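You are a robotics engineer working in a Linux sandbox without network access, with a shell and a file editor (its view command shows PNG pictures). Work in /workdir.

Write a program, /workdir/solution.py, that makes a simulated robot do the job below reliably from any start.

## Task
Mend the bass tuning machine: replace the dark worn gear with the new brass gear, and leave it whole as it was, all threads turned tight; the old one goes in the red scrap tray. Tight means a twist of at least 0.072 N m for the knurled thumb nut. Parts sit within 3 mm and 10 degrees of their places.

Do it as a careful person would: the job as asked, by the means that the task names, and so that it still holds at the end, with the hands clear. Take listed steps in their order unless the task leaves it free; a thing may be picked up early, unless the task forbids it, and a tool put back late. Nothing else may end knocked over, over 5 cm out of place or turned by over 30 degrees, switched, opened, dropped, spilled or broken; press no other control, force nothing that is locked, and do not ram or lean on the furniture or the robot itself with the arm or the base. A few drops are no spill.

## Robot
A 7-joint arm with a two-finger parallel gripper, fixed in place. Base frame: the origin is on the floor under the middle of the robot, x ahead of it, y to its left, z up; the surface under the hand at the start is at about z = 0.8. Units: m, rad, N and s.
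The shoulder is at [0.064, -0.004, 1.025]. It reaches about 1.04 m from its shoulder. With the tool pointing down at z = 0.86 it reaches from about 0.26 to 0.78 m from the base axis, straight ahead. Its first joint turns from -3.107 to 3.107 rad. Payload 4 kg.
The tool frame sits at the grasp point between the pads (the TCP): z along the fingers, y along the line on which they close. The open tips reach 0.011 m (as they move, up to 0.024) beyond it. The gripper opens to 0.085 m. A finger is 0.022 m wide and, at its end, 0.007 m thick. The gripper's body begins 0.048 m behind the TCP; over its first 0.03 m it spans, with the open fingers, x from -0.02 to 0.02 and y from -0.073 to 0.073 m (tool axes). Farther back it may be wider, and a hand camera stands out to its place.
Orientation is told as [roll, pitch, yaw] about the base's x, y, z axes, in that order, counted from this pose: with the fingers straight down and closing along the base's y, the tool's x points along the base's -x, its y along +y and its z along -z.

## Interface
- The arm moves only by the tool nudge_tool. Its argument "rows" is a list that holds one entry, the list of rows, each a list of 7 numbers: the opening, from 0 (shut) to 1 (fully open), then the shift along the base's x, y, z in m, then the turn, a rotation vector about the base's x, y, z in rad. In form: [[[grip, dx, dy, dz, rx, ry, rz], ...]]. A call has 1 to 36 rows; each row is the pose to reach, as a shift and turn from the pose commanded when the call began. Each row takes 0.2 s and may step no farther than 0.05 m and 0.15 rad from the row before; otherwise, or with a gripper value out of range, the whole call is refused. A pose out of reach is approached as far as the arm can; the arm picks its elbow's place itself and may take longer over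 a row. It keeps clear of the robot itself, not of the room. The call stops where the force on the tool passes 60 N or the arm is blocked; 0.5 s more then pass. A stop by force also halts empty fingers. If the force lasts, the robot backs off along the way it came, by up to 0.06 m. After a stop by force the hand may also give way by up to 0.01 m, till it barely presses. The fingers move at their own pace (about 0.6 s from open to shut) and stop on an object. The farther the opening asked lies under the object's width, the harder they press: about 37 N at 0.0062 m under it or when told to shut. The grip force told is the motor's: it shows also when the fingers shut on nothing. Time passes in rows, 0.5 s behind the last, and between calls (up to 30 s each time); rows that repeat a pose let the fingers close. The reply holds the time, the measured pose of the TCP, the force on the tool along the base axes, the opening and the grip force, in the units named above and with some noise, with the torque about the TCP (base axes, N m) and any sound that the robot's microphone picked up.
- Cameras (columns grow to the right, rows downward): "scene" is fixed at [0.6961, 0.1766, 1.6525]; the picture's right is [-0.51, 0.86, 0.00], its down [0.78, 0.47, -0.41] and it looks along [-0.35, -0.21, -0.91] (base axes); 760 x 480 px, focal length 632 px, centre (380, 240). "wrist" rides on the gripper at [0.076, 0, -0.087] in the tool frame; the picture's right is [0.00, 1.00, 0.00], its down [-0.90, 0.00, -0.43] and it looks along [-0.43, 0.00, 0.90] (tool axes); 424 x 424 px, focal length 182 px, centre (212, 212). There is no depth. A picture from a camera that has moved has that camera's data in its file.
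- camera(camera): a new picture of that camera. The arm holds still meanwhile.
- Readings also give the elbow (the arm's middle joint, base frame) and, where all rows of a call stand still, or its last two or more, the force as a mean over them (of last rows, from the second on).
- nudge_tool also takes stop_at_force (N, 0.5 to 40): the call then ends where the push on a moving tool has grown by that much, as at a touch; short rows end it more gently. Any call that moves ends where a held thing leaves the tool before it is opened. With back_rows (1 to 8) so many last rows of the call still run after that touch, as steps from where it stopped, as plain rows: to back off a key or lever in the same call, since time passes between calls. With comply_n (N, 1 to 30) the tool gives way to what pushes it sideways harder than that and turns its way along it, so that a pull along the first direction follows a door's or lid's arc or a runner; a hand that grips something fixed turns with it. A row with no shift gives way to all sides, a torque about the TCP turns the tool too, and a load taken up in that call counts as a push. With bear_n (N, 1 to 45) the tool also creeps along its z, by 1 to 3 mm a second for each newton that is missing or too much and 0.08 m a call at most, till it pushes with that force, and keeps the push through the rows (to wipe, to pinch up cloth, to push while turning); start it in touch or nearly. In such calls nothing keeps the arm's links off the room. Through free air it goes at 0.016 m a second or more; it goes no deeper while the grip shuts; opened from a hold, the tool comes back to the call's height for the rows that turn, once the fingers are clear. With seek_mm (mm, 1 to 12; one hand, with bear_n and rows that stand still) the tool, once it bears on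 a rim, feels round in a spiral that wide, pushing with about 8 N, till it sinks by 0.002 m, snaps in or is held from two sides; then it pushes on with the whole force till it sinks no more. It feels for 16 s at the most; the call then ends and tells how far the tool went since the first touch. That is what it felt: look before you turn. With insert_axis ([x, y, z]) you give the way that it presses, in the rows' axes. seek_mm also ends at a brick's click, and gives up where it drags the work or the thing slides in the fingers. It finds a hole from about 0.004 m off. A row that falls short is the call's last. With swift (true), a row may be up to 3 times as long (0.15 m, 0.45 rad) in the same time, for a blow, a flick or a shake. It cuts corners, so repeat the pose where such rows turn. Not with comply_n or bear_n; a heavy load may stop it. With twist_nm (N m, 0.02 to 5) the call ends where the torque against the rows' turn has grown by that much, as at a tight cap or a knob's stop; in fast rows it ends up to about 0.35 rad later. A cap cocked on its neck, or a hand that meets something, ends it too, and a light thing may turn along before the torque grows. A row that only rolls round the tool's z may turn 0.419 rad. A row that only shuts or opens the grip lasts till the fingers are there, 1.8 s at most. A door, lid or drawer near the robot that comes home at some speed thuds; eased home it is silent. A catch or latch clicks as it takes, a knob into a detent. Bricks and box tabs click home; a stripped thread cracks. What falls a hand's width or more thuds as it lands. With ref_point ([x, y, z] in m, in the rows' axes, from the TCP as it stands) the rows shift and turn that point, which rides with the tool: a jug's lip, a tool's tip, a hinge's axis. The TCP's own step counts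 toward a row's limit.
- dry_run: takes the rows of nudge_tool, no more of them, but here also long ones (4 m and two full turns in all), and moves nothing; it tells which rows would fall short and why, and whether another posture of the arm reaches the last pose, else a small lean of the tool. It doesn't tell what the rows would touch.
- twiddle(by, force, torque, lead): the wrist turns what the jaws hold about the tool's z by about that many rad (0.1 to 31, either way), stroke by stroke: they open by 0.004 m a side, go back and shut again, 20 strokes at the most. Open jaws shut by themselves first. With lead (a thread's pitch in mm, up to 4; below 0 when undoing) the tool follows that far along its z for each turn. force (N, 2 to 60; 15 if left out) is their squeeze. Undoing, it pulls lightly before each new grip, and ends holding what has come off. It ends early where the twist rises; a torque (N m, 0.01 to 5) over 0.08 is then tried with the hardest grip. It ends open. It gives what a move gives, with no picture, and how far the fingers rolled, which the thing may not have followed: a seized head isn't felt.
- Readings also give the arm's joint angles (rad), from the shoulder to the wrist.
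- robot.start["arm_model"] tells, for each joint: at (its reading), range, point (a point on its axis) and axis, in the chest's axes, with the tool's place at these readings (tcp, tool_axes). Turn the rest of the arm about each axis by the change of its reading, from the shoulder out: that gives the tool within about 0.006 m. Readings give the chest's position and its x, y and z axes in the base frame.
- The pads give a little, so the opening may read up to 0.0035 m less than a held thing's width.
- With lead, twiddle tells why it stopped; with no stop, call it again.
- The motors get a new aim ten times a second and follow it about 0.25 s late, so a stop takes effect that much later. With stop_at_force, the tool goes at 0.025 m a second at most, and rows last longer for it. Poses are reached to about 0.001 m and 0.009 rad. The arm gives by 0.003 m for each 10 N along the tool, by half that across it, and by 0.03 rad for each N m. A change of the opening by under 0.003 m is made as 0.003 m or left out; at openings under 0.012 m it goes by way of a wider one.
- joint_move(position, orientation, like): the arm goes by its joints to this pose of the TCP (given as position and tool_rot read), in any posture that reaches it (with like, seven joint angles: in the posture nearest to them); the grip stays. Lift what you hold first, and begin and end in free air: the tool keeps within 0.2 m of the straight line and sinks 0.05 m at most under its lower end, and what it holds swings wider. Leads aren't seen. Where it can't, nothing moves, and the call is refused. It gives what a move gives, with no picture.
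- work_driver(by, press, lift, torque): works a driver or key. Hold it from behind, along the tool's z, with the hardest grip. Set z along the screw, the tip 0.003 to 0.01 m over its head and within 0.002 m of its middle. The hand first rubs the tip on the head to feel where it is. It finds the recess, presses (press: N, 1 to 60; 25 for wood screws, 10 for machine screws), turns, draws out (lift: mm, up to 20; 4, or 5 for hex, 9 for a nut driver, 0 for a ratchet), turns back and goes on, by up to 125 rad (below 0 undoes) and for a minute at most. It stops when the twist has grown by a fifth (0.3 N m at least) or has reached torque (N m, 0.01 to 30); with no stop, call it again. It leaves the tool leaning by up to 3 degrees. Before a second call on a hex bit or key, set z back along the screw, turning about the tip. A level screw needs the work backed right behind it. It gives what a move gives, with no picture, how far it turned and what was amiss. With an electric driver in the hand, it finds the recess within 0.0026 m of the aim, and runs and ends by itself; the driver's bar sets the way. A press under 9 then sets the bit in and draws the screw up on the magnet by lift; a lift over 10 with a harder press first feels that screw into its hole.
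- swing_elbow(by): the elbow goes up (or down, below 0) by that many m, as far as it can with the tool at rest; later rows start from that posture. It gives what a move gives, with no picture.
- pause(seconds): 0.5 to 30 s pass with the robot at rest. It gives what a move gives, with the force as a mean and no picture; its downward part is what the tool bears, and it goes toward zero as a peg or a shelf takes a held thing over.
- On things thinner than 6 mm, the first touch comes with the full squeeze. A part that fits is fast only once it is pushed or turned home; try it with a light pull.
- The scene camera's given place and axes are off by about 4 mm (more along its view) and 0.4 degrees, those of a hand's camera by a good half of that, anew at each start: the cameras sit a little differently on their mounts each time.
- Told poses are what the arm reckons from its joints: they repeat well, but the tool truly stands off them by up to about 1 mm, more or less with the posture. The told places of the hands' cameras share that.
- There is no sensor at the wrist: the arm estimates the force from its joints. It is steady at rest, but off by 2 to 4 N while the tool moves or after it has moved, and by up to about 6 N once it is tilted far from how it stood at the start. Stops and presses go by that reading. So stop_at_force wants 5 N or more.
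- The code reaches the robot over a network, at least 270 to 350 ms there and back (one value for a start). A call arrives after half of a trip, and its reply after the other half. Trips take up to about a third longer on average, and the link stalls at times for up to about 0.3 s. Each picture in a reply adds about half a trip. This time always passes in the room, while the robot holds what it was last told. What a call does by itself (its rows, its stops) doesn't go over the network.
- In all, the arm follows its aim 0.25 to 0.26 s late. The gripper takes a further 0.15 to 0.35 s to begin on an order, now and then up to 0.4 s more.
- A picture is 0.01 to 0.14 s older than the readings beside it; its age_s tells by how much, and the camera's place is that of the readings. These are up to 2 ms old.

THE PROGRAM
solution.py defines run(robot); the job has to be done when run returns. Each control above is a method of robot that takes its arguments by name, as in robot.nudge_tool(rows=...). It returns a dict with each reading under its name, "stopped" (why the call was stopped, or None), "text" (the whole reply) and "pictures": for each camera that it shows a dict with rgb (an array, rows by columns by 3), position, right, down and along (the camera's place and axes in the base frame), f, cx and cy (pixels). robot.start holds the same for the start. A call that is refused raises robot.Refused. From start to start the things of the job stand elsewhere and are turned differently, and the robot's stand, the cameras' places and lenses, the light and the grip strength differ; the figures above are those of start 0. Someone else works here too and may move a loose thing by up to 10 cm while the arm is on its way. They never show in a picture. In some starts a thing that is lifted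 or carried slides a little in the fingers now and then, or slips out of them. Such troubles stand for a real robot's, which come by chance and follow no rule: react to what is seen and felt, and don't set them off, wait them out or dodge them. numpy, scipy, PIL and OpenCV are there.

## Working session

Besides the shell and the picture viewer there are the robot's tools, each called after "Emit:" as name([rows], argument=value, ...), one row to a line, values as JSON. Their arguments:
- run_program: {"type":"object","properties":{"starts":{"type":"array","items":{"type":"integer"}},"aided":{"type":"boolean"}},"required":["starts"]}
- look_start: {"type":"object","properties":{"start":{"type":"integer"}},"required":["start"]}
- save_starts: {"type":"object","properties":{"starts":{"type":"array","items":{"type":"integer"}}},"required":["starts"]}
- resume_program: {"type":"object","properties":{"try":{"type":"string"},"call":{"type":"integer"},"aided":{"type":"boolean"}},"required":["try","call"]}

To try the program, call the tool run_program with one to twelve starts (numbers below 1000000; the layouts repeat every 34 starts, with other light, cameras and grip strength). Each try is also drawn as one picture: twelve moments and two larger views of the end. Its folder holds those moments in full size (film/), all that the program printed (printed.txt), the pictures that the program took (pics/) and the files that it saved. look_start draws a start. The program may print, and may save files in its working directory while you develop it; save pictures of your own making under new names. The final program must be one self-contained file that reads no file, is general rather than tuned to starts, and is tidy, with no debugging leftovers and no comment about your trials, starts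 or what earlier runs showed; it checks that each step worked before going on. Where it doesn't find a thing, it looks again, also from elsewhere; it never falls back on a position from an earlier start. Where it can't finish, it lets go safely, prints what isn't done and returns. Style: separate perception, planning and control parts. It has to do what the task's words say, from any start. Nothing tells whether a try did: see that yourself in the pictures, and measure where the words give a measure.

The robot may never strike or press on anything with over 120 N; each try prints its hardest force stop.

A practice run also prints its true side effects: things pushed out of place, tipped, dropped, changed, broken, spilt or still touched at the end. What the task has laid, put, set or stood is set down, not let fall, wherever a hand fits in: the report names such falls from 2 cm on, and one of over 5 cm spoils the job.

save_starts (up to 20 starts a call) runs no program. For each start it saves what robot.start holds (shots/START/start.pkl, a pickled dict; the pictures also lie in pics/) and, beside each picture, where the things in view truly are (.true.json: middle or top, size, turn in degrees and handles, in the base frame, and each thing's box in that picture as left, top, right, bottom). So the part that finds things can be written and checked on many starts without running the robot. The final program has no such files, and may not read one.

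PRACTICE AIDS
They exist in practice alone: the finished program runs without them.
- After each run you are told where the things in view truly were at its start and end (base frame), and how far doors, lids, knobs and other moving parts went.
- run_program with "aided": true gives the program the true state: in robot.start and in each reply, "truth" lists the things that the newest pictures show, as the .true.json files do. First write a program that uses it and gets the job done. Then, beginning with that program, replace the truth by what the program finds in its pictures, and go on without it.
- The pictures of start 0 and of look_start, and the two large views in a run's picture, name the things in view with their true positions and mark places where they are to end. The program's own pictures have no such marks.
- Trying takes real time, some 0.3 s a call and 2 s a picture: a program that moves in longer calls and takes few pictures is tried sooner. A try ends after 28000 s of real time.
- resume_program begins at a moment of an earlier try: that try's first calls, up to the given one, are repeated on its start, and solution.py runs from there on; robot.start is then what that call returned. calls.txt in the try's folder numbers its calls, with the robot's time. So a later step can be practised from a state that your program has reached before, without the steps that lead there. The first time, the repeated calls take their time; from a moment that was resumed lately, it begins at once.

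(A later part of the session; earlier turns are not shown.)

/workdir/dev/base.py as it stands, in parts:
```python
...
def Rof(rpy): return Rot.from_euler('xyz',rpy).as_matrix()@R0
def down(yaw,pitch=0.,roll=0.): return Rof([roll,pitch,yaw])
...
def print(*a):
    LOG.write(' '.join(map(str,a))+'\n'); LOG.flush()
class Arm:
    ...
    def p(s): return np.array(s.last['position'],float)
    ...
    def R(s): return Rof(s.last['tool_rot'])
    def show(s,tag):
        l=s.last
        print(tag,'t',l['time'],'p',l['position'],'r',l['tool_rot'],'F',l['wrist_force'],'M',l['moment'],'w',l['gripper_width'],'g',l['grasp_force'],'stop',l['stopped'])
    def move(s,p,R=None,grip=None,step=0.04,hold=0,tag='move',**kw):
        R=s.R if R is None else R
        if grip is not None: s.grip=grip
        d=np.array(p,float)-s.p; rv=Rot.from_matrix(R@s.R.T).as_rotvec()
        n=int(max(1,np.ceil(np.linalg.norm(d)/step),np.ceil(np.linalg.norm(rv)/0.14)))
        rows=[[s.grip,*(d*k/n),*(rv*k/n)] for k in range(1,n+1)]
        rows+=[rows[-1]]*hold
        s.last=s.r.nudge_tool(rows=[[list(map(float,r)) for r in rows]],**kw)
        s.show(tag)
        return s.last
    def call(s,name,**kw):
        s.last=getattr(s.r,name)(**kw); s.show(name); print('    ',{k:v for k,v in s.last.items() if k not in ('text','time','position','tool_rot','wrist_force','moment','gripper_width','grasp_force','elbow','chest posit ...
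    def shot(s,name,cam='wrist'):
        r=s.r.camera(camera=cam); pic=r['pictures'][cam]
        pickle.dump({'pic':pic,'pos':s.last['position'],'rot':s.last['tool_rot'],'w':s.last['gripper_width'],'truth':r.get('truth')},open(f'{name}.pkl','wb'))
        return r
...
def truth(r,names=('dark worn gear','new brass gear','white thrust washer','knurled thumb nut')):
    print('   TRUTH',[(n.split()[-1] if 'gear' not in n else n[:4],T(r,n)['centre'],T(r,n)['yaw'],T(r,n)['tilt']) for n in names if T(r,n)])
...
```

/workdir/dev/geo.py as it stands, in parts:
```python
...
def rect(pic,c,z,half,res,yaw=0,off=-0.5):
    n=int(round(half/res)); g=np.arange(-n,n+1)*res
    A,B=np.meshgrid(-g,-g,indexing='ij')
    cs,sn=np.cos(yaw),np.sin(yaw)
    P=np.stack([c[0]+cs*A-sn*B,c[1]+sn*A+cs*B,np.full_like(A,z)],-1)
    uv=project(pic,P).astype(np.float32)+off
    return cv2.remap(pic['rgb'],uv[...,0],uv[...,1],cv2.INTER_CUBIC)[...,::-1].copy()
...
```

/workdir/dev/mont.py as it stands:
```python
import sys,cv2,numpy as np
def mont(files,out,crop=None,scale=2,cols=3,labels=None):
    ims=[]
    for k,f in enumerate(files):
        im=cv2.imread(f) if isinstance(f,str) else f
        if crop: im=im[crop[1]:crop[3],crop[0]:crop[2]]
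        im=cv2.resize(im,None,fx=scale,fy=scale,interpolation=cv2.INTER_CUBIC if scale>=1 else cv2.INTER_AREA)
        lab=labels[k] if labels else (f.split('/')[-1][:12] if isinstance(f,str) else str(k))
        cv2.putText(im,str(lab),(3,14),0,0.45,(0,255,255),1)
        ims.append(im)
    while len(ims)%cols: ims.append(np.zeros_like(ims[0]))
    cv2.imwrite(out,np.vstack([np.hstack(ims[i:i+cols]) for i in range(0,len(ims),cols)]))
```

```bash
cd /workdir; cat > dev/lg.sh <<'EOF'
#!/bin/bash
cut -c1-260 runs/$1*/log.txt | grep -v "^     {.*joints allow" | sed 's/stop stopped in row/STOP/; s/: the force.*//; s/stop None//; s/(.dark[^)]*), //'
EOF
chmod +x dev/lg.sh; dev/lg.sh 006 | sed "s/, ('washer.*//; s/M \[[^]]*\]//" | awk 'NR<22 || /TEST|INS|TRUTH/'
```

```text
move t 309.7 p [0.5643, -0.0292, 0.9296] r [0.0, -0.002, 0.002] F [0.8, 0.5, 0.2]  w 0.0851 g 0.1 
move t 310.9 p [0.5597, -0.0969, 0.8998] r [0.003, 0.002, -0.19] F [1.5, 0.5, -1.0]  w 0.0851 g 0.1 
move t 313.2 p [0.4984, -0.0838, 0.9004] r [-0.002, 0.002, -0.195] F [-0.5, 1.0, -0.3]  w 0.0403 g 0.0 
move t 314.5 p [0.4991, -0.0836, 0.8397] r [-0.002, 0.003, -0.195] F [1.3, -0.7, 0.0]  w 0.0403 g 0.0 
move t 315.9 p [0.4987, -0.0844, 0.8257] r [0.004, -0.005, -0.187] F [0.9, -1.8, -0.2]  w 0.0403 g 0.1 
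 fine t 317.4 p [0.4991, -0.0841, 0.8249] r [-0.002, 0.002, -0.195] F [0.3, -1.5, 0.4]  w 0.0403 g 0.0 
 fine t 318.9 p [0.4992, -0.0842, 0.8263] r [-0.002, 0.002, -0.195] F [0.7, -1.1, 0.0]  w 0.0403 g 0.0 
 fine t 320.4 p [0.4991, -0.0844, 0.8252] r [0.003, -0.005, -0.187] F [-0.1, -0.6, -0.1]  w 0.0403 g 0.1 
move t 323.2 p [0.4991, -0.0844, 0.8253] r [0.003, -0.005, -0.187] F [0.0, -0.7, 0.1]  w 0.0275 g 24.3 
   TRUTH [('new ', [0.499, -0.084, 0.805], 79.0, 0)
move t 325.2 p [0.4989, -0.0838, 0.9103] r [-0.002, -0.003, -0.194] F [0.5, 0.4, -1.4]  w 0.0275 g 24.5 
TEST 0 0 0
move t 327.1 p [0.5653, -0.0295, 0.8988] r [0.002, 0.006, -0.003] F [0.4, 0.4, -0.6]  w 0.0275 g 24.0 
 fine t 328.5 p [0.5645, -0.0301, 0.8986] r [0.0, -0.007, 0.005] F [0.7, 1.3, -0.1]  w 0.0275 g 24.7 
 fine t 330.0 p [0.5653, -0.0294, 0.8993] r [0.002, 0.005, -0.004] F [0.5, 0.1, -0.2]  w 0.0275 g 24.6 
 fine t 331.4 p [0.5651, -0.0306, 0.8995] r [-0.005, 0.0, -0.004] F [0.7, 0.7, 0.1]  w 0.0275 g 24.4 
INS t 339.3 p [0.5648, -0.0302, 0.8693] r [-0.002, 0.0, 0.007] F [1.3, -1.0, 0.6]  w 0.0275 g 24.2 STOP 34
   TRUTH [('new ', [0.565, -0.03, 0.849], 90.0, 1)
move t 342.3 p [0.5649, -0.0304, 0.899] r [-0.002, 0.0, 0.005] F [0.1, 0.6, -1.4]  w 0.0275 g 24.2 
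TEST 0.0005 0 0
move t 343.8 p [0.5654, -0.0298, 0.8994] r [-0.002, 0.0, 0.007] F [-0.1, -0.5, -0.7]  w 0.0275 g 24.7 
INS t 355.6 p [0.565, -0.0301, 0.8695] r [-0.002, 0.0, -0.002] F [1.2, 1.0, 1.3]  w 0.0275 g 24.8 STOP 33
   TRUTH [('new ', [0.565, -0.03, 0.849], 89.0, 1)
TEST 0 0.0005 0
INS t 372.4 p [0.5646, -0.0301, 0.8693] r [-0.001, 0.0, -0.002] F [0.6, -2.0, 1.5]  w 0.0275 g 24.7 STOP 34
   TRUTH [('new ', [0.565, -0.03, 0.849], 89.0, 1)
TEST 0.001 0 0
INS t 387.2 p [0.5653, -0.0298, 0.8759] r [-0.001, 0.0, -0.002] F [0.6, -1.4, 0.5]  w 0.0275 g 24.8 STOP 25
   TRUTH [('new ', [0.565, -0.03, 0.855], 89.0, 1)
TEST 0 -0.001 0
INS t 403.1 p [0.5652, -0.0305, 0.8693] r [0.0, 0.0, -0.002] F [-0.8, -0.6, 1.7]  w 0.0275 g 24.0 STOP 33
   TRUTH [('new ', [0.565, -0.031, 0.849], 89.0, 0)
TEST 0 0 5
INS t 419.9 p [0.5649, -0.0301, 0.8694] r [0.0, 0.0, 0.089] F [0.4, -0.4, 2.0]  w 0.0275 g 24.3 STOP 34
   TRUTH [('new ', [0.565, -0.03, 0.849], 95.0, 0)
TEST 0 0 10
INS t 435.1 p [0.5646, -0.0302, 0.8763] r [0.0, -0.002, 0.173] F [-0.9, -0.5, 0.9]  w 0.0275 g 24.1 STOP 27
   TRUTH [('new ', [0.565, -0.03, 0.855], 99.0, 0)
```

```bash
cd /workdir; cat dev/base.py > solution.py; cat >> solution.py <<'EOF'
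class Cmd:
    def __init__(s,r):
        s.r=r; s.l=r.start; s.p=np.array(s.l['position']); s.R=Rof(s.l['tool_rot'])
    def go(s,p,R,step=0.04,hold=0,tag='',**kw):
        d=np.array(p)-s.p; rv=Rot.from_matrix(R@s.R.T).as_rotvec()
        n=int(max(1,np.ceil(np.linalg.norm(d)/step),np.ceil(np.linalg.norm(rv)/0.14)))
        rows=[[0.5,*(d*k/n),*(rv*k/n)] for k in range(1,n+1)]; rows+=[rows[-1]]*hold
        s.l=s.r.nudge_tool(rows=[[list(map(float,r)) for r in rows]],**kw)
        s.p=np.array(p,float); s.R=R; s.rep(tag)
    def rep(s,tag,T=None):
        e=(np.array(s.l['position'])-s.p)*1e3; er=Rot.from_matrix(Rof(s.l['tool_rot'])@s.R.T).as_rotvec()*1e3
        print('%-8s'%tag,'e %5.1f %5.1f %5.1f'%tuple(e),' er %3.0f %3.0f %3.0f'%tuple(er),s.l['joint angles'])
def run(robot):
    c=Cmd(robot); R=down(0); m=np.array([0.5,0.03])
    c.go([*m,0.93],R,tag='far')
    c.l=robot.pause(seconds=1); c.rep('pause')
    c.go([*m,0.93],R,hold=5,tag='still')
    for z in (0.92,0.915,0.913,0.911,0.909,0.90):
        c.go([*m,z],R,step=0.001,tag='dn')
    c.go([*m,0.89],R,step=0.001,stop_at_force=6,tag='dnF')
    c.go([*m,0.88],R,step=0.001,stop_at_force=6,tag='dnF')
    c.go([*m,0.88],R,hold=5,tag='still')
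    for k in range(1,7): c.go([m[0]+k*0.0003,m[1],0.88],R,tag='x+')
    for k in range(1,7): c.go([m[0]+0.0018,m[1]+k*0.0003,0.88],R,tag='y+')
    for k in range(1,7): c.go([m[0]+0.0018,m[1]+0.0018-k*0.0003,0.88-0.001*k],R,tag='y-dn')
    c.go([*m,0.93],R,step=0.005,tag='up')
    T=np.array(m); q=T.copy()
    for z in np.arange(0.925,0.89,-0.003):
        c.go([*q,z],R,step=0.001,tag='servo')
        e=np.array(c.l['position'][:2])-T; print('          ->',np.round(e*1e3,1)); q-=0.7*e
EOF
```

```text
(no output)
```

Emit:
run_program(starts=[3])

```text
start 3: the program ran to its end; ended at 68 s after 43 calls; force stops 0; side effects: none; picture: runs/007_start3/film.png
truly, at the start (base frame, m): new brass gear middle [0.464, -0.24, 0.805], turned -51.0 degrees; knurled thumb nut middle [0.565, -0.08, 0.864], turned -90.0 degrees; dark worn gear middle [0.565, -0.08, 0.848], turned -90.0 degrees; scrap top [0.568, 0.211, 0.804], turned -94.0 degrees
truly, at the end (base frame, m): white thrust washer middle [0.565, -0.08, 0.856], turned -90.0 degrees; dark worn gear middle [0.565, -0.08, 0.848], turned -90.0 degrees; scrap top [0.568, 0.211, 0.804], turned -94.0 degrees; third tuning peg middle [0.648, 0.017, 0.833], turned to -0.0 degrees (shut 0.0, open 360.0); second tuning peg middle [0.648, 0.051, 0.833], turned to -0.0 degrees (shut 0.0, open 360.0); first tuning peg middle [0.648, 0.085, 0.833], turned to -0.0 degrees (shut 0.0, open 360.0); red scrap tray middle [0.568, 0.211, 0.81], turned -94.0 degrees; sixth tuning peg middle [0.752, 0.017, 0.833], turned to 0.0 degrees (shut 0.0, open 360.0); fifth tuning peg middle [0.752, 0.051, 0.833], turned to 0.0 degrees (shut 0.0, open 360.0); fourth tuning peg middle [0.752, 0.085, 0.833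], turned to 0.0 degrees (shut 0.0, open 360.0); black test probe middle [0.695, -0.12, 0.806], turned -90.0 degrees; cork-faced neck rest middle [0.7, 0.2, 0.818], turned -90.0 degrees; red test probe middle [0.695, -0.2, 0.806], turned -90.0 degrees; steel iron tray middle [0.825, 0.155, 0.806], turned -90.0 degrees; black test lead middle [0.841, -0.093, 0.812]; nine volt battery middle [0.648, -0.3, 0.808], turned 180.0 degrees
truly, parts that move: third tuning peg turns from 0 (shut) to 360 (open) degrees: -0 at the start, -0 to -0 on the way, -0 at the end; second tuning peg turns from 0 (shut) to 360 (open) degrees: -0 at the start, -0 to -0 on the way, -0 at the end; first tuning peg turns from 0 (shut) to 360 (open) degrees: -0 at the start, -0 to -0 on the way, -0 at the end; sixth tuning peg turns from 0 (shut) to 360 (open) degrees: 0 at the start, 0 to 0 on the way, 0 at the end; fifth tuning peg turns from 0 (shut) to 360 (open) degrees: 0 at the start, 0 to 0 on the way, 0 at the end; fourth tuning peg turns from 0 (shut) to 360 (open) degrees: 0 at the start, 0 to 0 on the way, 0 at the end
```

```bash
cd /workdir; cat runs/007*/log.txt
```

```text
far      e  -0.1   0.4  -0.3  er  -2   0  -2 [0.284, 0.435, 0.311, 1.714, -0.15, 1.018, -3.065]
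pause    e  -0.3   0.1   0.1  er   2  -4  -2 [0.281, 0.431, 0.307, 1.717, -0.152, 1.012, -3.063]
still    e  -0.3   0.1   0.1  er   2  -4  -2 [0.281, 0.431, 0.307, 1.717, -0.152, 1.012, -3.063]
dn       e   0.1   0.1  -0.3  er   2  -2  -2 [0.429, 0.469, 0.525, 1.738, -0.272, 1.005, -2.948]
dn       e  -0.1   0.3   0.4  er   2  -2  -2 [0.428, 0.475, 0.522, 1.745, -0.278, 0.993, -2.944]
dn       e  -0.1   0.6   0.4  er   2  -2  -2 [0.428, 0.478, 0.522, 1.747, -0.279, 0.988, -2.943]
dn       e   0.1   0.3   0.5  er   2  -4  -2 [0.426, 0.48, 0.52, 1.751, -0.281, 0.983, -2.941]
dn       e   0.0   0.4   0.5  er   2  -4  -2 [0.426, 0.483, 0.52, 1.754, -0.284, 0.977, -2.937]
dn       e  -0.6   0.5   0.0  er   2  -2  -2 [0.422, 0.496, 0.515, 1.77, -0.293, 0.949, -2.93]
dnF      e  -0.2   0.1   0.1  er   2  -2  -2 [0.454, 0.522, 0.567, 1.782, -0.342, 0.934, -2.885]
dnF      e   0.3   0.0  -0.5  er   2  -4  -2 [0.449, 0.539, 0.56, 1.794, -0.356, 0.906, -2.873]
still    e   0.3   0.1  -0.4  er   2  -4  -2 [0.449, 0.539, 0.56, 1.794, -0.356, 0.906, -2.873]
x+       e   0.0   0.1  -0.3  er   2  -4  -2 [0.449, 0.539, 0.56, 1.794, -0.356, 0.906, -2.873]
x+       e  -0.3   0.1  -0.4  er   2  -4  -2 [0.449, 0.539, 0.56, 1.794, -0.356, 0.906, -2.873]
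x+       e  -0.6   0.1  -0.4  er   2  -4  -2 [0.449, 0.539, 0.56, 1.794, -0.356, 0.906, -2.873]
x+       e   0.2  -0.3  -0.3  er   2  -4  -2 [0.447, 0.541, 0.56, 1.791, -0.356, 0.908, -2.873]
x+       e  -0.2  -0.3  -0.4  er   2  -4  -2 [0.447, 0.541, 0.56, 1.791, -0.356, 0.908, -2.873]
x+       e  -0.4  -0.2  -0.3  er   2  -4  -2 [0.447, 0.541, 0.56, 1.791, -0.356, 0.908, -2.873]
y+       e  -0.4  -0.5  -0.3  er   2  -4  -2 [0.447, 0.541, 0.56, 1.791, -0.356, 0.908, -2.873]
y+       e  -0.4   0.4  -0.2  er   2  -4  -2 [0.449, 0.541, 0.56, 1.791, -0.356, 0.908, -2.875]
y+       e  -0.3   0.1  -0.3  er   2  -4  -2 [0.449, 0.541, 0.56, 1.791, -0.356, 0.908, -2.875]
y+       e  -0.3  -0.2  -0.2  er   2  -4  -2 [0.449, 0.541, 0.56, 1.791, -0.356, 0.908, -2.875]
y+       e  -0.3  -0.5  -0.2  er   2  -4  -2 [0.449, 0.541, 0.56, 1.791, -0.356, 0.908, -2.875]
y+       e  -0.2   0.1  -0.1  er   2  -4  -2 [0.452, 0.541, 0.56, 1.791, -0.356, 0.909, -2.878]
y-dn     e   0.0   0.6  -0.3  er   2  -4  -2 [0.45, 0.543, 0.559, 1.791, -0.358, 0.906, -2.876]
y-dn     e  -0.3  -0.2  -0.4  er   2  -4  -2 [0.447, 0.545, 0.559, 1.794, -0.36, 0.902, -2.873]
y-dn     e  -0.4   0.2  -0.4  er   2  -4  -2 [0.447, 0.546, 0.557, 1.794, -0.36, 0.901, -2.871]
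y-dn     e  -0.1   0.5  -0.1  er   2  -4  -2 [0.447, 0.548, 0.557, 1.796, -0.361, 0.899, -2.871]
y-dn     e  -0.6  -0.2  -0.3  er   2  -4  -2 [0.443, 0.548, 0.557, 1.798, -0.363, 0.895, -2.868]
y-dn     e  -0.1   0.7   0.5  er   2  -4  -2 [0.445, 0.55, 0.555, 1.798, -0.363, 0.895, -2.868]
up       e  -0.5   0.3   0.1  er   2  -4  -2 [0.482, 0.464, 0.6, 1.726, -0.3, 1.04, -2.92]
servo    e   0.0   0.3   0.1  er   2  -2  -2 [0.478, 0.473, 0.599, 1.731, -0.305, 1.03, -2.916]
          -> [0.  0.3]
servo    e   0.0   0.6   0.4  er   2  -2  -2 [0.478, 0.476, 0.597, 1.737, -0.309, 1.021, -2.913]
          -> [0.  0.4]
servo    e  -0.3  -0.1   0.3  er   2  -2  -2 [0.475, 0.48, 0.595, 1.742, -0.312, 1.012, -2.908]
          -> [-0.3 -0.6]
servo    e  -0.0   0.5   0.2  er   2  -4  -2 [0.475, 0.485, 0.593, 1.745, -0.316, 1.005, -2.908]
          -> [0.2 0.4]
servo    e  -0.3  -0.4   0.1  er   2  -2  -2 [0.471, 0.489, 0.592, 1.751, -0.319, 0.997, -2.901]
          -> [-0.2 -0.8]
servo    e  -0.2   0.3   0.2  er   2  -2  -2 [0.471, 0.494, 0.59, 1.754, -0.323, 0.99, -2.901]
          -> [0.  0.5]
servo    e  -0.1   0.2   0.0  er   2  -2  -2 [0.469, 0.499, 0.588, 1.759, -0.326, 0.981, -2.897]
          -> [0.1 0.1]
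servo    e   0.3   0.6   0.1  er   2  -4  -2 [0.468, 0.503, 0.586, 1.763, -0.33, 0.972, -2.894]
          -> [0.4 0.4]
servo    e  -0.5   0.5   0.3  er   2  -4  -2 [0.466, 0.506, 0.585, 1.77, -0.333, 0.963, -2.89]
          -> [-0.6  0. ]
servo    e   0.1   0.5   0.1  er   2  -4  -2 [0.464, 0.513, 0.581, 1.77, -0.337, 0.956, -2.887]
          -> [0.4 0. ]
servo    e  -0.5   0.3  -0.3  er   2  -4  -2 [0.463, 0.517, 0.579, 1.778, -0.342, 0.946, -2.883]
          -> [-0.5 -0.2]
servo    e  -0.2   0.5  -0.2  er   2  -2  -2 [0.461, 0.522, 0.578, 1.78, -0.346, 0.939, -2.88]
          -> [0.2 0.1]
```

```bash
cd /workdir; grep -n "" runs/006_start0/calls.txt | sed -n '84,90p'; python3 - <<'EOF'
s=open('dev/base.py').read()
s=s.replace("s.n=0\n","s.n=0; s.cp=s.p; s.cR=s.R; s.k=1\n",1)
s=s.replace("""        R=s.R if R is None else R
""","""        R=s.cR if R is None else R
""")
s=s.replace("d=np.array(p,float)-s.p; rv=Rot.from_matrix(R@s.R.T).as_rotvec()","d=np.array(p,float)-s.cp; rv=Rot.from_matrix(R@s.cR.T).as_rotvec()")
s=s.replace("""        s.show(tag)
""","""        s.show(tag)
        s.cp=np.array(p,float); s.cR=R
        if s.last['stopped'] or 'bear_n' in kw: s.sync()
        else:
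            s.k=min(s.k+1,4); s.cp=s.cp+(s.p-s.cp)/s.k; s.cR=Rot.from_rotvec(Rot.from_matrix(s.R@s.cR.T).as_rotvec()/s.k).as_matrix()@s.cR
""")
s=s.replace("    def call(s,name,**kw):\n        s.last=getattr(s.r,name)(**kw);","    def sync(s): s.cp=s.p; s.cR=s.R; s.k=1\n    def call(s,name,**kw):\n        s.last=getattr(s.r,name)(**kw); s.sync();")
open('dev/base.py','w').write(s)
EOF
cat dev/base.py > solution.py; cat >> solution.py <<'EOF'
def ins(a,m,z0,z1,R,off,seat):
    print('TEST',off)
    q=m+np.array(off)*1e-3
    a.move([*q,z0+0.003],R,step=0.004); a.move([*q,z0],R)
    a.move([*q,z1],R,step=0.001,stop_at_force=6,tag='INS')
    if a.p[2]>seat+0.002:
        r=a.move(a.cp,hold=1,bear_n=8,seek_mm=3,tag='SEEK'); print('SEEKTXT',r['text'].split('\n')[-3:], [k for k in r][14:])
        a.move([*a.cp[:2],z1],R,step=0.001,stop_at_force=6,tag='INS2')
    truth(a.shot('d'))
def run(robot):
    a=Arm(robot)
    a.call('pause',seconds=0.5); a.grip=0.022/0.085
    m=np.array([0.565,-0.03]); R=down(0)
    for off in [(1.5,0),(-1,1.2),(0,0)]:
        a.move([*a.cp[:2],0.899],step=0.004)
        ins(a,m,0.899,0.866,R,off,0.8693)
    a.move(a.cp,grip=0.038/0.085,hold=3)
    a.move([*m,0.92]); w=[0.4206,0]
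    a.move([*w,0.92],grip=0.03/0.085); a.move([*w,0.835]); a.move([*w,0.8258],step=0.002)
    a.move(a.cp,grip=0.0135/0.085,hold=4)
    a.move([*w,0.905]); a.move([*m,0.905])
    for off in [(0,0),(0.5,0),(0,1),(-1.5,0),(2,-1),(0,0)]:
        a.move([*a.cp[:2],0.90],step=0.004)
        ins(a,m,0.899,0.875,R,off,0.8788)
    a.move(a.cp,grip=0.03/0.085,hold=3)
    a.move([*m,0.92]); w=[0.470,0]
    a.move([*w,0.92],grip=0.03/0.085); a.move([*w,0.835]); a.move([*w,0.827],step=0.002)
    a.move(a.cp,grip=0.0125/0.085,hold=4)
    a.move([*w,0.905]); a.move([*m,0.905])
    for off in [(0,0),(0.5,0),(0,1),(-1.5,0),(0,0)]:
        a.move([*a.cp[:2],0.902],step=0.004)
        ins(a,m,0.901,0.884,R,off,0.891)
    for k in range(5):
        r=a.call('twiddle',by=25.0,lead=0.8,force=20,torque=0.1)
        truth(a.shot('a%d'%k))
        if r['stopped']: break
EOF
```

```text
84:84 323.2 s nudge_tool
85:85 323.5 s camera
86:86 325.2 s nudge_tool
87:87 327.1 s nudge_tool
88:88 328.5 s nudge_tool
89:89 330.0 s nudge_tool
90:90 331.4 s nudge_tool
```

Emit:
resume_program(try="006_start0", call=135, aided=true)

```text
start 0: the program ran to its end; ended at 677 s after 103 calls; force stops 0; side effects: none; picture: runs/008_start0/film.png
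truly, at the start (base frame, m): new brass gear middle [0.499, -0.084, 0.805], turned 79.0 degrees; white thrust washer middle [0.565, -0.03, 0.856], turned -90.0 degrees; knurled thumb nut middle [0.565, -0.03, 0.864], turned -90.0 degrees; dark worn gear middle [0.565, -0.03, 0.848], turned -90.0 degrees; scrap top [0.572, 0.146, 0.804], turned -122.0 degrees; third tuning peg middle [0.648, 0.067, 0.833], turned to -0.0 degrees (shut 0.0, open 360.0); second tuning peg middle [0.648, 0.101, 0.833], turned to -0.0 degrees (shut 0.0, open 360.0); red scrap tray middle [0.572, 0.146, 0.81], turned -122.0 degrees; first tuning peg middle [0.648, 0.135, 0.833], turned to -0.0 degrees (shut 0.0, open 360.0); black test probe middle [0.695, -0.07, 0.806], turned -90.0 degrees; red test probe middle [0.695, -0.15, 0.806], turned -90.0 degrees; nine volt battery middle [0.648, -0.25, 0.808], turned 180.0 degrees
truly, at the end (base frame, m): new brass gear middle [0.565, -0.03, 0.849], turned 90.0 degrees; white thrust washer middle [0.565, -0.03, 0.856], turned -87.0 degrees; knurled thumb nut middle [0.565, -0.03, 0.869], turned 58.0 degrees; dark worn gear middle [0.571, 0.136, 0.808], turned 88.0 degrees; scrap top [0.572, 0.146, 0.804], turned -122.0 degrees; third tuning peg middle [0.648, 0.067, 0.833], turned to -0.0 degrees (shut 0.0, open 360.0); second tuning peg middle [0.648, 0.101, 0.833], turned to -0.0 degrees (shut 0.0, open 360.0); black test probe middle [0.695, -0.07, 0.806], turned -90.0 degrees; first tuning peg middle [0.648, 0.135, 0.833], turned to -0.0 degrees (shut 0.0, open 360.0); red scrap tray middle [0.572, 0.146, 0.81], turned -122.0 degrees; first string post middle [0.679, 0.135, 0.857], turned to -0.0 degrees (shut 0.0, open 360.0);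 red test probe middle [0.695, -0.15, 0.806], turned -90.0 degrees; nine volt battery middle [0.648, -0.25, 0.808], turned 180.0 degrees; black test lead middle [0.841, -0.043, 0.812]; cream spare pickup middle [0.74, -0.26, 0.807], turned -82.0 degrees; cork-faced neck rest middle [0.7, 0.25, 0.818], turned -90.0 degrees
truly, parts that move: third tuning peg turns from 0 (shut) to 360 (open) degrees: -0 at the start, -0 to -0 on the way, -0 at the end; second tuning peg turns from 0 (shut) to 360 (open) degrees: -0 at the start, -0 to -0 on the way, -0 at the end; first tuning peg turns from 0 (shut) to 360 (open) degrees: -0 at the start, -0 to -0 on the way, -0 at the end; second string post turns from 0 (shut) to 360 (open) degrees: -0 at the start, -0 to -0 on the way, -0 at the end; first string post turns from 0 (shut) to 360 (open) degrees: -0 at the start, -0 to -0 on the way, -0 at the end; fourth string post turns from 0 (shut) to 360 (open) degrees: 0 at the start, 0 to 0 on the way, 0 at the end; sixth string post turns from 0 (shut) to 360 (open) degrees: 0 at the start, 0 to 0 on the way, 0 at the end
```

```bash
cd /workdir; dev/lg.sh 008 | sed "s/M \[[^]]*\]//" | awk '/TEST|INS|TRUTH|SEEK|twiddle|rolled/'; grep -m2 "^SEEK " runs/008*/log.txt; grep TRUTH runs/008*/log.txt | cut -c1-60 | uniq -c
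```

```text
TEST (1.5, 0)
INS t 448.6 p [0.5654, -0.0298, 0.8763] r [0.0, 0.0, 0.002] F [0.2, -0.1, 1.2]  w 0.0275 g 24.8 STOP 26
SEEK t 451.3 p [0.5651, -0.0301, 0.8688] r [-0.002, -0.002, 0.0] F [0.8, 0.1, 0.8]  w 0.0275 g 24.7 STOP 2: it sank and bears again, or is held from two sides; the commanded pose is now the measured one
SEEKTXT ['chest position: [-0.0001, 0.0, 1.0251]', 'chest axes: [[1.0, 0.0, 0.0], [0.0, 1.0, 0.0], [0.0, 0.0, 1.0]]', 'stopped in row 2: it sank and bears again, or is held from two sides; the commanded pose is now the measured one'] ['chest position', 'chest 
INS2 t 453.1 p [0.5651, -0.0301, 0.8688] r [-0.002, -0.002, 0.0] F [0.5, 0.2, 0.9]  w 0.0275 g 24.4 STOP 3
   TRUTH [('new ', [0.565, -0.03, 0.849], 90.0, 0), ('washer', [0.421, 0.0, 0.803], -89.0, 0), ('nut', [0.47, 0.0, 0.805], -95.0, 0)]
TEST (-1, 1.2)
INS t 466.1 p [0.5647, -0.0297, 0.8687] r [0.005, 0.001, 0.0] F [0.8, -0.7, 1.5]  w 0.0275 g 24.4 STOP 34
   TRUTH [('new ', [0.565, -0.03, 0.849], 90.0, 0), ('washer', [0.421, 0.0, 0.803], -89.0, 0), ('nut', [0.47, 0.0, 0.805], -95.0, 0)]
TEST (0, 0)
INS t 479.2 p [0.5647, -0.0304, 0.8686] r [-0.002, -0.002, 0.0] F [0.4, -0.3, 0.9]  w 0.0275 g 24.5 STOP 33
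   TRUTH [('new ', [0.565, -0.03, 0.849], 90.0, 0), ('washer', [0.421, 0.0, 0.803], -89.0, 0), ('nut', [0.47, 0.0, 0.805], -95.0, 0)]
TEST (0, 0)
INS t 502.5 p [0.5652, -0.0301, 0.8791] r [-0.001, 0.0, 0.0] F [0.1, 0.7, 1.9]  w 0.0189 g 21.6 STOP 24
   TRUTH [('new ', [0.565, -0.03, 0.849], 90.0, 0), ('washer', [0.565, -0.03, 0.856], -89.0, 0), ('nut', [0.47, 0.0, 0.805], -95.0, 0)]
TEST (0.5, 0)
INS t 510.4 p [0.5654, -0.0304, 0.8915] r [-0.001, 0.002, 0.0] F [0.1, 1.3, 0.4]  w 0.0189 g 22.3 STOP 11
SEEK t 513.8 p [0.5651, -0.0304, 0.8788] r [0.004, -0.002, 0.0] F [0.7, 0.9, 0.7]  w 0.0189 g 21.1 STOP 2: it sank and bears again, or is held from two sides; the commanded pose is now the measured one
SEEKTXT ['chest position: [-0.0001, 0.0, 1.0251]', 'chest axes: [[1.0, 0.0, 0.0], [0.0, 1.0, 0.0], [0.0, 0.0, 1.0]]', 'stopped in row 2: it sank and bears again, or is held from two sides; the commanded pose is now the measured one'] ['chest position', 'chest 
INS2 t 515.6 p [0.5651, -0.0301, 0.8788] r [0.004, -0.002, 0.0] F [0.7, 1.4, 0.8]  w 0.0189 g 21.4 STOP 4
   TRUTH [('new ', [0.565, -0.03, 0.849], 90.0, 0), ('washer', [0.565, -0.03, 0.856], -88.0, 0), ('nut', [0.47, 0.0, 0.805], -95.0, 0)]
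TEST (0, 1)
INS t 526.4 p [0.5647, -0.0293, 0.8789] r [-0.004, -0.002, 0.0] F [0.4, -0.3, -0.2]  w 0.0189 g 21.0 STOP 24
   TRUTH [('new ', [0.565, -0.03, 0.849], 90.0, 0), ('washer', [0.565, -0.03, 0.856], -88.0, 0), ('nut', [0.47, 0.0, 0.805], -95.0, 0)]
TEST (-1.5, 0)
INS t 536.8 p [0.5642, -0.0301, 0.8789] r [0.004, 0.002, 0.0] F [0.0, -0.6, 1.3]  w 0.0189 g 21.6 STOP 24
   TRUTH [('new ', [0.565, -0.03, 0.849], 90.0, 0), ('washer', [0.564, -0.03, 0.856], -88.0, 0), ('nut', [0.47, 0.0, 0.805], -95.0, 0)]
TEST (2, -1)
INS t 544.7 p [0.5668, -0.0307, 0.8927] r [-0.003, -0.002, 0.0] F [-0.8, 0.5, 1.6]  w 0.0189 g 21.7 STOP 11
SEEK t 549.8 p [0.566, -0.0303, 0.8874] r [0.0, 0.007, 0.002] F [0.6, 0.8, 1.0]  w 0.0189 g 21.4 STOP 2: it sank and bears again, or is held from two sides; the commanded pose is now the measured one
SEEKTXT ['chest position: [-0.0001, 0.0, 1.0251]', 'chest axes: [[1.0, 0.0, 0.0], [0.0, 1.0, 0.0], [0.0, 0.0, 1.0]]', 'stopped in row 2: it sank and bears again, or is held from two sides; the commanded pose is now the measured one'] ['chest position', 'chest 
INS2 t 551.6 p [0.566, -0.0303, 0.8875] r [0.0, 0.007, 0.002] F [0.5, 0.8, 1.2]  w 0.0189 g 21.7 STOP 5
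   TRUTH [('new ', [0.565, -0.03, 0.849], 90.0, 0), ('washer', [0.566, -0.03, 0.866], -88.0, 27), ('nut', [0.47, 0.0, 0.805], -95.0, 0)]
TEST (0, 0)
INS t 560.0 p [0.5654, -0.0299, 0.8873] r [-0.004, -0.005, 0.0] F [1.4, 0.1, 0.4]  w 0.0189 g 21.9 STOP 16
SEEK t 566.5 p [0.5646, -0.0303, 0.8776] r [0.0, -0.005, 0.0] F [0.6, 0.4, 1.9]  w 0.0189 g 21.6 STOP 2: it sank and bears again, or is held from two sides; the commanded pose is now the measured one
SEEKTXT ['chest position: [-0.0001, 0.0, 1.0251]', 'chest axes: [[1.0, 0.0, 0.0], [0.0, 1.0, 0.0], [0.0, 0.0, 1.0]]', 'stopped in row 2: it sank and bears again, or is held from two sides; the commanded pose is now the measured one'] ['chest position', 'chest 
INS2 t 568.3 p [0.5646, -0.0303, 0.8776] r [0.0, -0.005, 0.0] F [0.0, -0.1, 1.6]  w 0.0189 g 22.0 STOP 3
   TRUTH [('new ', [0.565, -0.03, 0.849], 90.0, 0), ('washer', [0.565, -0.03, 0.856], -87.0, 1), ('nut', [0.47, 0.0, 0.805], -95.0, 0)]
TEST (0, 0)
INS t 589.2 p [0.5652, -0.03, 0.8909] r [-0.003, 0.001, 0.0] F [-0.3, 1.0, 0.8]  w 0.0179 g 21.1 STOP 15
   TRUTH [('new ', [0.565, -0.03, 0.849], 90.0, 0), ('washer', [0.565, -0.03, 0.856], -87.0, 0), ('nut', [0.565, -0.03, 0.869], -97.0, 0)]
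TEST (0.5, 0)
INS t 597.1 p [0.5652, -0.03, 0.8911] r [0.002, -0.005, 0.0] F [-0.6, 0.8, 1.5]  w 0.0176 g 21.2 STOP 14
   TRUTH [('new ', [0.565, -0.03, 0.849], 90.0, 0), ('washer', [0.565, -0.03, 0.856], -87.0, 0), ('nut', [0.565, -0.03, 0.869], -98.0, 0)]
TEST (0, 1)
INS t 603.5 p [0.5652, -0.0289, 0.8988] r [-0.002, 0.005, 0.0] F [0.6, -1.5, 0.8]  w 0.0112 g 0.0 STOP 6
SEEK t 621.0 p [0.5623, -0.0304, 0.8987] r [-0.002, -0.011, -0.023] F [2.1, -2.3, 9.4]  w 0.0109 g 0.0 
SEEKTXT ['the tool went since the first touch: [-0.0029, -0.0015, 0.0001]', 'chest position: [-0.0002, 0.0, 1.0251]', 'chest axes: [[1.0, 0.0, 0.0001], [0.0, 1.0, 0.0], [-0.0001, 0.0, 1.0]]'] ['chest position', 'chest axes', 'truth', 'pictures']
INS2 t 622.8 p [0.5623, -0.0304, 0.8987] r [0.0, -0.011, 0.0] F [-0.6, -1.5, 1.6]  w 0.0112 g 0.0 STOP 5
   TRUTH [('new ', [0.565, -0.03, 0.849], 90.0, 0), ('washer', [0.565, -0.03, 0.856], -87.0, 0), ('nut', [0.565, -0.03, 0.869], -47.0, 0)]
TEST (-1.5, 0)
INS t 628.7 p [0.5637, -0.0298, 0.899] r [0.003, 0.002, 0.0] F [1.1, 1.3, 1.4]  w 0.0112 g 0.1 STOP 6
SEEK t 646.2 p [0.5607, -0.0316, 0.8989] r [0.004, -0.012, -0.024] F [2.9, -1.7, 7.3]  w 0.0112 g 0.1 
SEEKTXT ['the tool went since the first touch: [-0.0032, -0.0018, 0.0]', 'chest position: [-0.0002, 0.0, 1.0251]', 'chest axes: [[1.0, 0.0, 0.0001], [0.0, 1.0, 0.0], [-0.0001, 0.0, 1.0]]'] ['chest position', 'chest axes', 'truth', 'pictures']
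INS2 t 648.0 p [0.5609, -0.0315, 0.899] r [0.0, -0.011, 0.002] F [1.0, 0.1, 0.5]  w 0.0112 g 0.0 STOP 5
   TRUTH [('new ', [0.565, -0.03, 0.849], 90.0, 0), ('washer', [0.565, -0.03, 0.856], -87.0, 0), ('nut', [0.565, -0.03, 0.869], 8.0, 1)]
TEST (0, 0)
INS t 654.0 p [0.5648, -0.0298, 0.8989] r [0.003, 0.001, 0.001] F [0.9, 1.5, 1.6]  w 0.0112 g 0.0 STOP 6
SEEK t 671.5 p [0.5635, -0.0274, 0.8988] r [-0.007, 0.002, -0.024] F [-3.0, -5.1, 9.5]  w 0.0115 g 2.1 
SEEKTXT ['the tool went since the first touch: [-0.0016, 0.0022, 0.0]', 'chest position: [-0.0004, -0.0001, 1.0251]', 'chest axes: [[1.0, 0.0, 0.0003], [0.0, 1.0, 0.0001], [-0.0003, -0.0001, 1.0]]'] ['chest position', 'chest axes', 'truth', 'pictures']
INS2 t 673.3 p [0.5638, -0.0262, 0.8988] r [-0.009, 0.0, 0.0] F [-0.1, -1.4, -0.5]  w 0.0112 g 0.3 STOP 5
   TRUTH [('new ', [0.565, -0.03, 0.849], 90.0, 0), ('washer', [0.565, -0.03, 0.856], -87.0, 0), ('nut', [0.565, -0.03, 0.869], 58.0, 0)]
twiddle t 676.5 p [0.5643, -0.0251, 0.8989] r [0.0, 0.003, 0.009] F [0.3, -1.7, -0.9]  w 0.0 g 28.9 stop the jaws are shut, and hold nothing
     {'mean force': [0.3, -1.75, -0.95], 'joint angles': [-0.55, 0.785, -0.904, 1.496, 0.644, 1.18, 2.688], 'fingers rolled': 0.0, 'strokes': 0}
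   TRUTH [('new ', [0.565, -0.03, 0.849], 90.0, 0), ('washer', [0.565, -0.03, 0.856], -87.0, 0), ('nut', [0.565, -0.03, 0.869], 58.0, 0)]
SEEK t 451.3 p [0.5651, -0.0301, 0.8688] r [-0.002, -0.002, 0.0] F [0.8, 0.1, 0.8] M [0.08, 0.07, 0.03] w 0.0275 g 24.7 stop stopped in row 2: it sank and bears again, or is held from two sides; the commanded pose is now the measured one
SEEK t 513.8 p [0.5651, -0.0304, 0.8788] r [0.004, -0.002, 0.0] F [0.7, 0.9, 0.7] M [-0.02, 0.21, 0.07] w 0.0189 g 21.1 stop stopped in row 2: it sank and bears again, or is held from two sides; the commanded pose is now the measured one
     15    TRUTH [('dark', [0.571, 0.136, 0.808], 88.0, 180), ('new 
```

```bash
cd /workdir; python3 -c "
import pickle
for r,n in [('005_start0','l'),('006_start0','a'),('006_start0','b'),('006_start0','c'),('006_start0','d')]:
    d=pickle.load(open(f'runs/{r}/{n}.pkl','rb'))
    print(r,n,[(t['centre'],t['yaw'],t['tilt']) for t in d['truth'] if t['name']=='dark worn gear'])
"; grep TRUTH runs/006*/log.txt | cut -c1-60; awk '$2>585 && $2<592' runs/008*/calls.txt; ls runs/006*/film
```

```text
005_start0 l [([0.572, 0.146, 0.808], -83.0, 0)]
006_start0 a [([0.571, 0.136, 0.808], 88.0, 180)]
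006_start0 b [([0.571, 0.136, 0.808], 88.0, 180)]
006_start0 c [([0.571, 0.136, 0.808], 88.0, 180)]
006_start0 d [([0.571, 0.136, 0.808], 88.0, 180)]
   TRUTH [('dark', [0.571, 0.136, 0.808], 88.0, 180), ('new 
   TRUTH [('dark', [0.571, 0.136, 0.808], 88.0, 180), ('new 
   TRUTH [('dark', [0.571, 0.136, 0.808], 88.0, 180), ('new 
   TRUTH [('dark', [0.571, 0.136, 0.808], 88.0, 180), ('new 
   TRUTH [('dark', [0.571, 0.136, 0.808], 88.0, 180), ('new 
   TRUTH [('dark', [0.571, 0.136, 0.808], 88.0, 180), ('new 
   TRUTH [('dark', [0.571, 0.136, 0.808], 88.0, 180), ('new 
   TRUTH [('dark', [0.571, 0.136, 0.808], 88.0, 180), ('new 
208 585.4 s nudge_tool
209 589.2 s nudge_tool
210 589.6 s camera
211 591.2 s nudge_tool
00_143s.png
01_213s.png
02_245s.png
03_259s.png
04_278s.png
05_293s.png
06_327s.png
07_345s.png
08_365s.png
09_387s.png
10_435s.png
11_438s.png
```

```bash
cd /workdir; ls runs/005*/film | tail -4; python3 -c "
import sys,glob,pickle; sys.path.insert(0,'dev')
from mont import *; from geo import *
ims=[]
for r,n in [('005_start0','i'),('005_start0','k'),('005_start0','l'),('006_start0','a'),('006_start0','b')]:
    pic=pickle.load(open(f'runs/{r}/{n}.pkl','rb'))['pic']
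    ims.append(rect(pic,(0.572,0.146),0.81,0.06,0.0005))
mont(ims,'view/a.png',scale=1,cols=5)
"; cat dev/base.py > solution.py; cat >> solution.py <<'EOF'
def run(robot):
    a=Arm(robot)
    a.call('pause',seconds=0.5); a.grip=0.0125/0.085
    for k in range(5):
        r=a.call('twiddle',by=25.0,lead=0.8,force=20,torque=0.1)
        truth(a.shot('a%d'%k))
        if r['stopped']: break
    for tq in (0.1,0.15,0.2,0.3,0.45):
        r=a.call('twiddle',by=3.0,lead=0.8,force=20,torque=tq)
        truth(a.shot('b'))
EOF
```

```text
08_245s.png
09_259s.png
10_293s.png
11_308s.png
```

View /workdir/view/a.png

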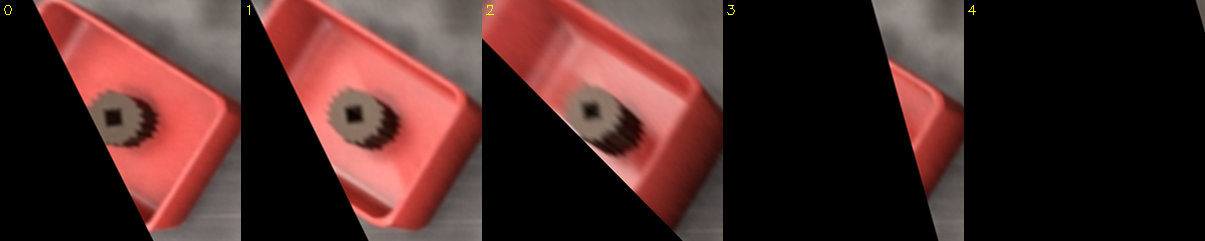

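Emit:
resume_program(try="008_start0", call=210, aided=true)

```text
start 0: the program ran to its end; ended at 856 s after 17 calls; force stops 0; side effects: none; picture: runs/009_start0/film.png
truly, at the start (base frame, m): new brass gear middle [0.499, -0.084, 0.805], turned 79.0 degrees; white thrust washer middle [0.565, -0.03, 0.856], turned -90.0 degrees; knurled thumb nut middle [0.565, -0.03, 0.864], turned -90.0 degrees; dark worn gear middle [0.565, -0.03, 0.848], turned -90.0 degrees; scrap top [0.572, 0.146, 0.804], turned -122.0 degrees; third tuning peg middle [0.648, 0.067, 0.833], turned to -0.0 degrees (shut 0.0, open 360.0); second tuning peg middle [0.648, 0.101, 0.833], turned to -0.0 degrees (shut 0.0, open 360.0); red scrap tray middle [0.572, 0.146, 0.81], turned -122.0 degrees; first tuning peg middle [0.648, 0.135, 0.833], turned to -0.0 degrees (shut 0.0, open 360.0); black test probe middle [0.695, -0.07, 0.806], turned -90.0 degrees; red test probe middle [0.695, -0.15, 0.806], turned -90.0 degrees; nine volt battery middle [0.648, -0.25, 0.808], turned 180.0 degrees
truly, at the end (base frame, m): new brass gear middle [0.565, -0.03, 0.848], turned 85.0 degrees; white thrust washer middle [0.564, -0.03, 0.856], turned -99.0 degrees; knurled thumb nut middle [0.565, -0.03, 0.864], turned 139.0 degrees; dark worn gear middle [0.571, 0.136, 0.808], turned 88.0 degrees; scrap top [0.572, 0.146, 0.804], turned -122.0 degrees; third tuning peg middle [0.648, 0.067, 0.833], turned to -0.0 degrees (shut 0.0, open 360.0); black test probe middle [0.695, -0.07, 0.806], turned -90.0 degrees; second tuning peg middle [0.648, 0.101, 0.833], turned to -0.0 degrees (shut 0.0, open 360.0); sixth string post middle [0.721, 0.067, 0.857],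 turned to 0.0 degrees (shut 0.0, open 360.0); first tuning peg middle [0.648, 0.135, 0.833], turned to -0.0 degrees (shut 0.0, open 360.0); red scrap tray middle [0.572, 0.146, 0.81], turned -122.0 degrees; red test probe middle [0.695, -0.15, 0.806], turned -90.0 degrees; nine volt battery middle [0.648, -0.25, 0.808], turned 180.0 degrees; black test lead middle [0.841, -0.043, 0.812]; cream spare pickup middle [0.74, -0.26, 0.807], turned -82.0 degrees; red test lead middle [0.841, -0.177, 0.812]
truly, parts that move: third tuning peg turns from 0 (shut) to 360 (open) degrees: -0 at the start, -0 to -0 on the way, -0 at the end; second tuning peg turns from 0 (shut) to 360 (open) degrees: -0 at the start, -0 to -0 on the way, -0 at the end; first tuning peg turns from 0 (shut) to 360 (open) degrees: -0 at the start, -0 to -0 on the way, -0 at the end; third string post turns from 0 (shut) to 360 (open) degrees: -0 at the start, -0 to -0 on the way, -0 at the end; fifth string post turns from 0 (shut) to 360 (open) degrees: 0 at the start, 0 to 0 on the way, 0 at the end; first string post turns from 0 (shut) to 360 (open) degrees: -0 at the start, -0 to -0 on the way, -0 at the end; second string post turns from 0 (shut) to 360 (open) degrees: -0 at the start, -0 to -0 on the way, -0 at the end; sixth string post turns from 0 (shut) to 360 (open) degrees: 0 at the start, 0 to 0 on the way, 0 at the end
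```

```bash
cd /workdir; cat runs/009*/log.txt | sed "s/'mean force.*'fingers/'fingers/; s/\[('dark.*('nut'/('nut'/" | cut -c1-400
```

```text
pause t 591.1 p [0.5652, -0.0301, 0.8908] r [-0.004, 0.002, 0.0] F [-0.5, 0.8, 0.2] M [0.0, -0.04, 0.08] w 0.0179 g 21.3 stop None
     {'mean force': [-0.53, 0.9, 0.26], 'joint angles': [-0.565, 0.81, -0.925, 1.504, 0.681, 1.175, 2.662]}
twiddle t 655.2 p [0.5649, -0.0308, 0.8882] r [0.005, -0.005, 0.864] F [0.2, 0.3, 0.7] M [-0.08, -0.04, 0.03] w 0.0269 g 0.1 stop None
     {'fingers rolled': 17.977, 'strokes': 6}
   TRUTH ('nut', [0.565, -0.03, 0.867], -61.0, 0)]
twiddle t 727.8 p [0.5655, -0.0305, 0.8863] r [0.002, -0.005, -0.532] F [2.3, -0.4, 1.1] M [0.25, 0.43, -0.01] w 0.0256 g 0.0 stop None
     {'fingers rolled': 17.104, 'strokes': 6}
   TRUTH ('nut', [0.565, -0.03, 0.865], 37.0, 0)]
twiddle t 757.7 p [0.5654, -0.0301, 0.8866] r [-0.002, -0.003, 0.31] F [1.3, 0.4, 1.2] M [-0.04, 0.09, -0.03] w 0.0256 g 0.0 stop the twist at the wrist rose to the torque asked for
     {'fingers rolled': 2.897, 'strokes': 3}
   TRUTH ('nut', [0.565, -0.03, 0.864], -140.0, 0)]
twiddle t 769.8 p [0.5654, -0.0301, 0.8866] r [-0.002, -0.002, 0.206] F [0.4, -0.6, -1.2] M [0.05, 0.03, 0.09] w 0.0256 g 0.0 stop the twist at the wrist rose to the torque asked for
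     {'fingers rolled': 0.035, 'strokes': 2}
   TRUTH ('nut', [0.565, -0.03, 0.864], -146.0, 0)]
twiddle t 788.2 p [0.5653, -0.0301, 0.8864] r [-0.002, -0.002, -0.141] F [-0.2, -0.2, -0.1] M [0.03, -0.03, 0.01] w 0.0256 g 0.0 stop the twist at the wrist rose to the torque asked for
     {'fingers rolled': 0.314, 'strokes': 2}
   TRUTH ('nut', [0.565, -0.03, 0.864], -165.0, 0)]
twiddle t 808.5 p [0.5652, -0.0302, 0.8867] r [-0.002, 0.0, 1.686] F [1.2, 0.4, 1.0] M [0.0, 0.26, 0.0] w 0.0264 g 0.0 stop the twist at the wrist rose to the torque asked for
     {'fingers rolled': 0.035, 'strokes': 2}
   TRUTH ('nut', [0.565, -0.03, 0.864], 175.0, 0)]
twiddle t 836.8 p [0.5651, -0.0304, 0.8872] r [-0.007, -0.001, 2.058] F [1.1, -0.9, -0.6] M [0.23, 0.24, 0.11] w 0.0269 g 0.0 stop the twist at the wrist rose to the torque asked for
     {'fingers rolled': 2.548, 'strokes': 4}
   TRUTH ('nut', [0.565, -0.03, 0.864], 144.0, 0)]
twiddle t 855.4 p [0.5649, -0.0302, 0.8871] r [-0.005, -0.003, 1.161] F [0.5, -0.7, -1.4] M [0.17, 0.05, 0.02] w 0.0259 g 0.1 stop None
     {'fingers rolled': 3.002, 'strokes': 3}
   TRUTH ('nut', [0.565, -0.03, 0.864], 139.0, 0)]
```

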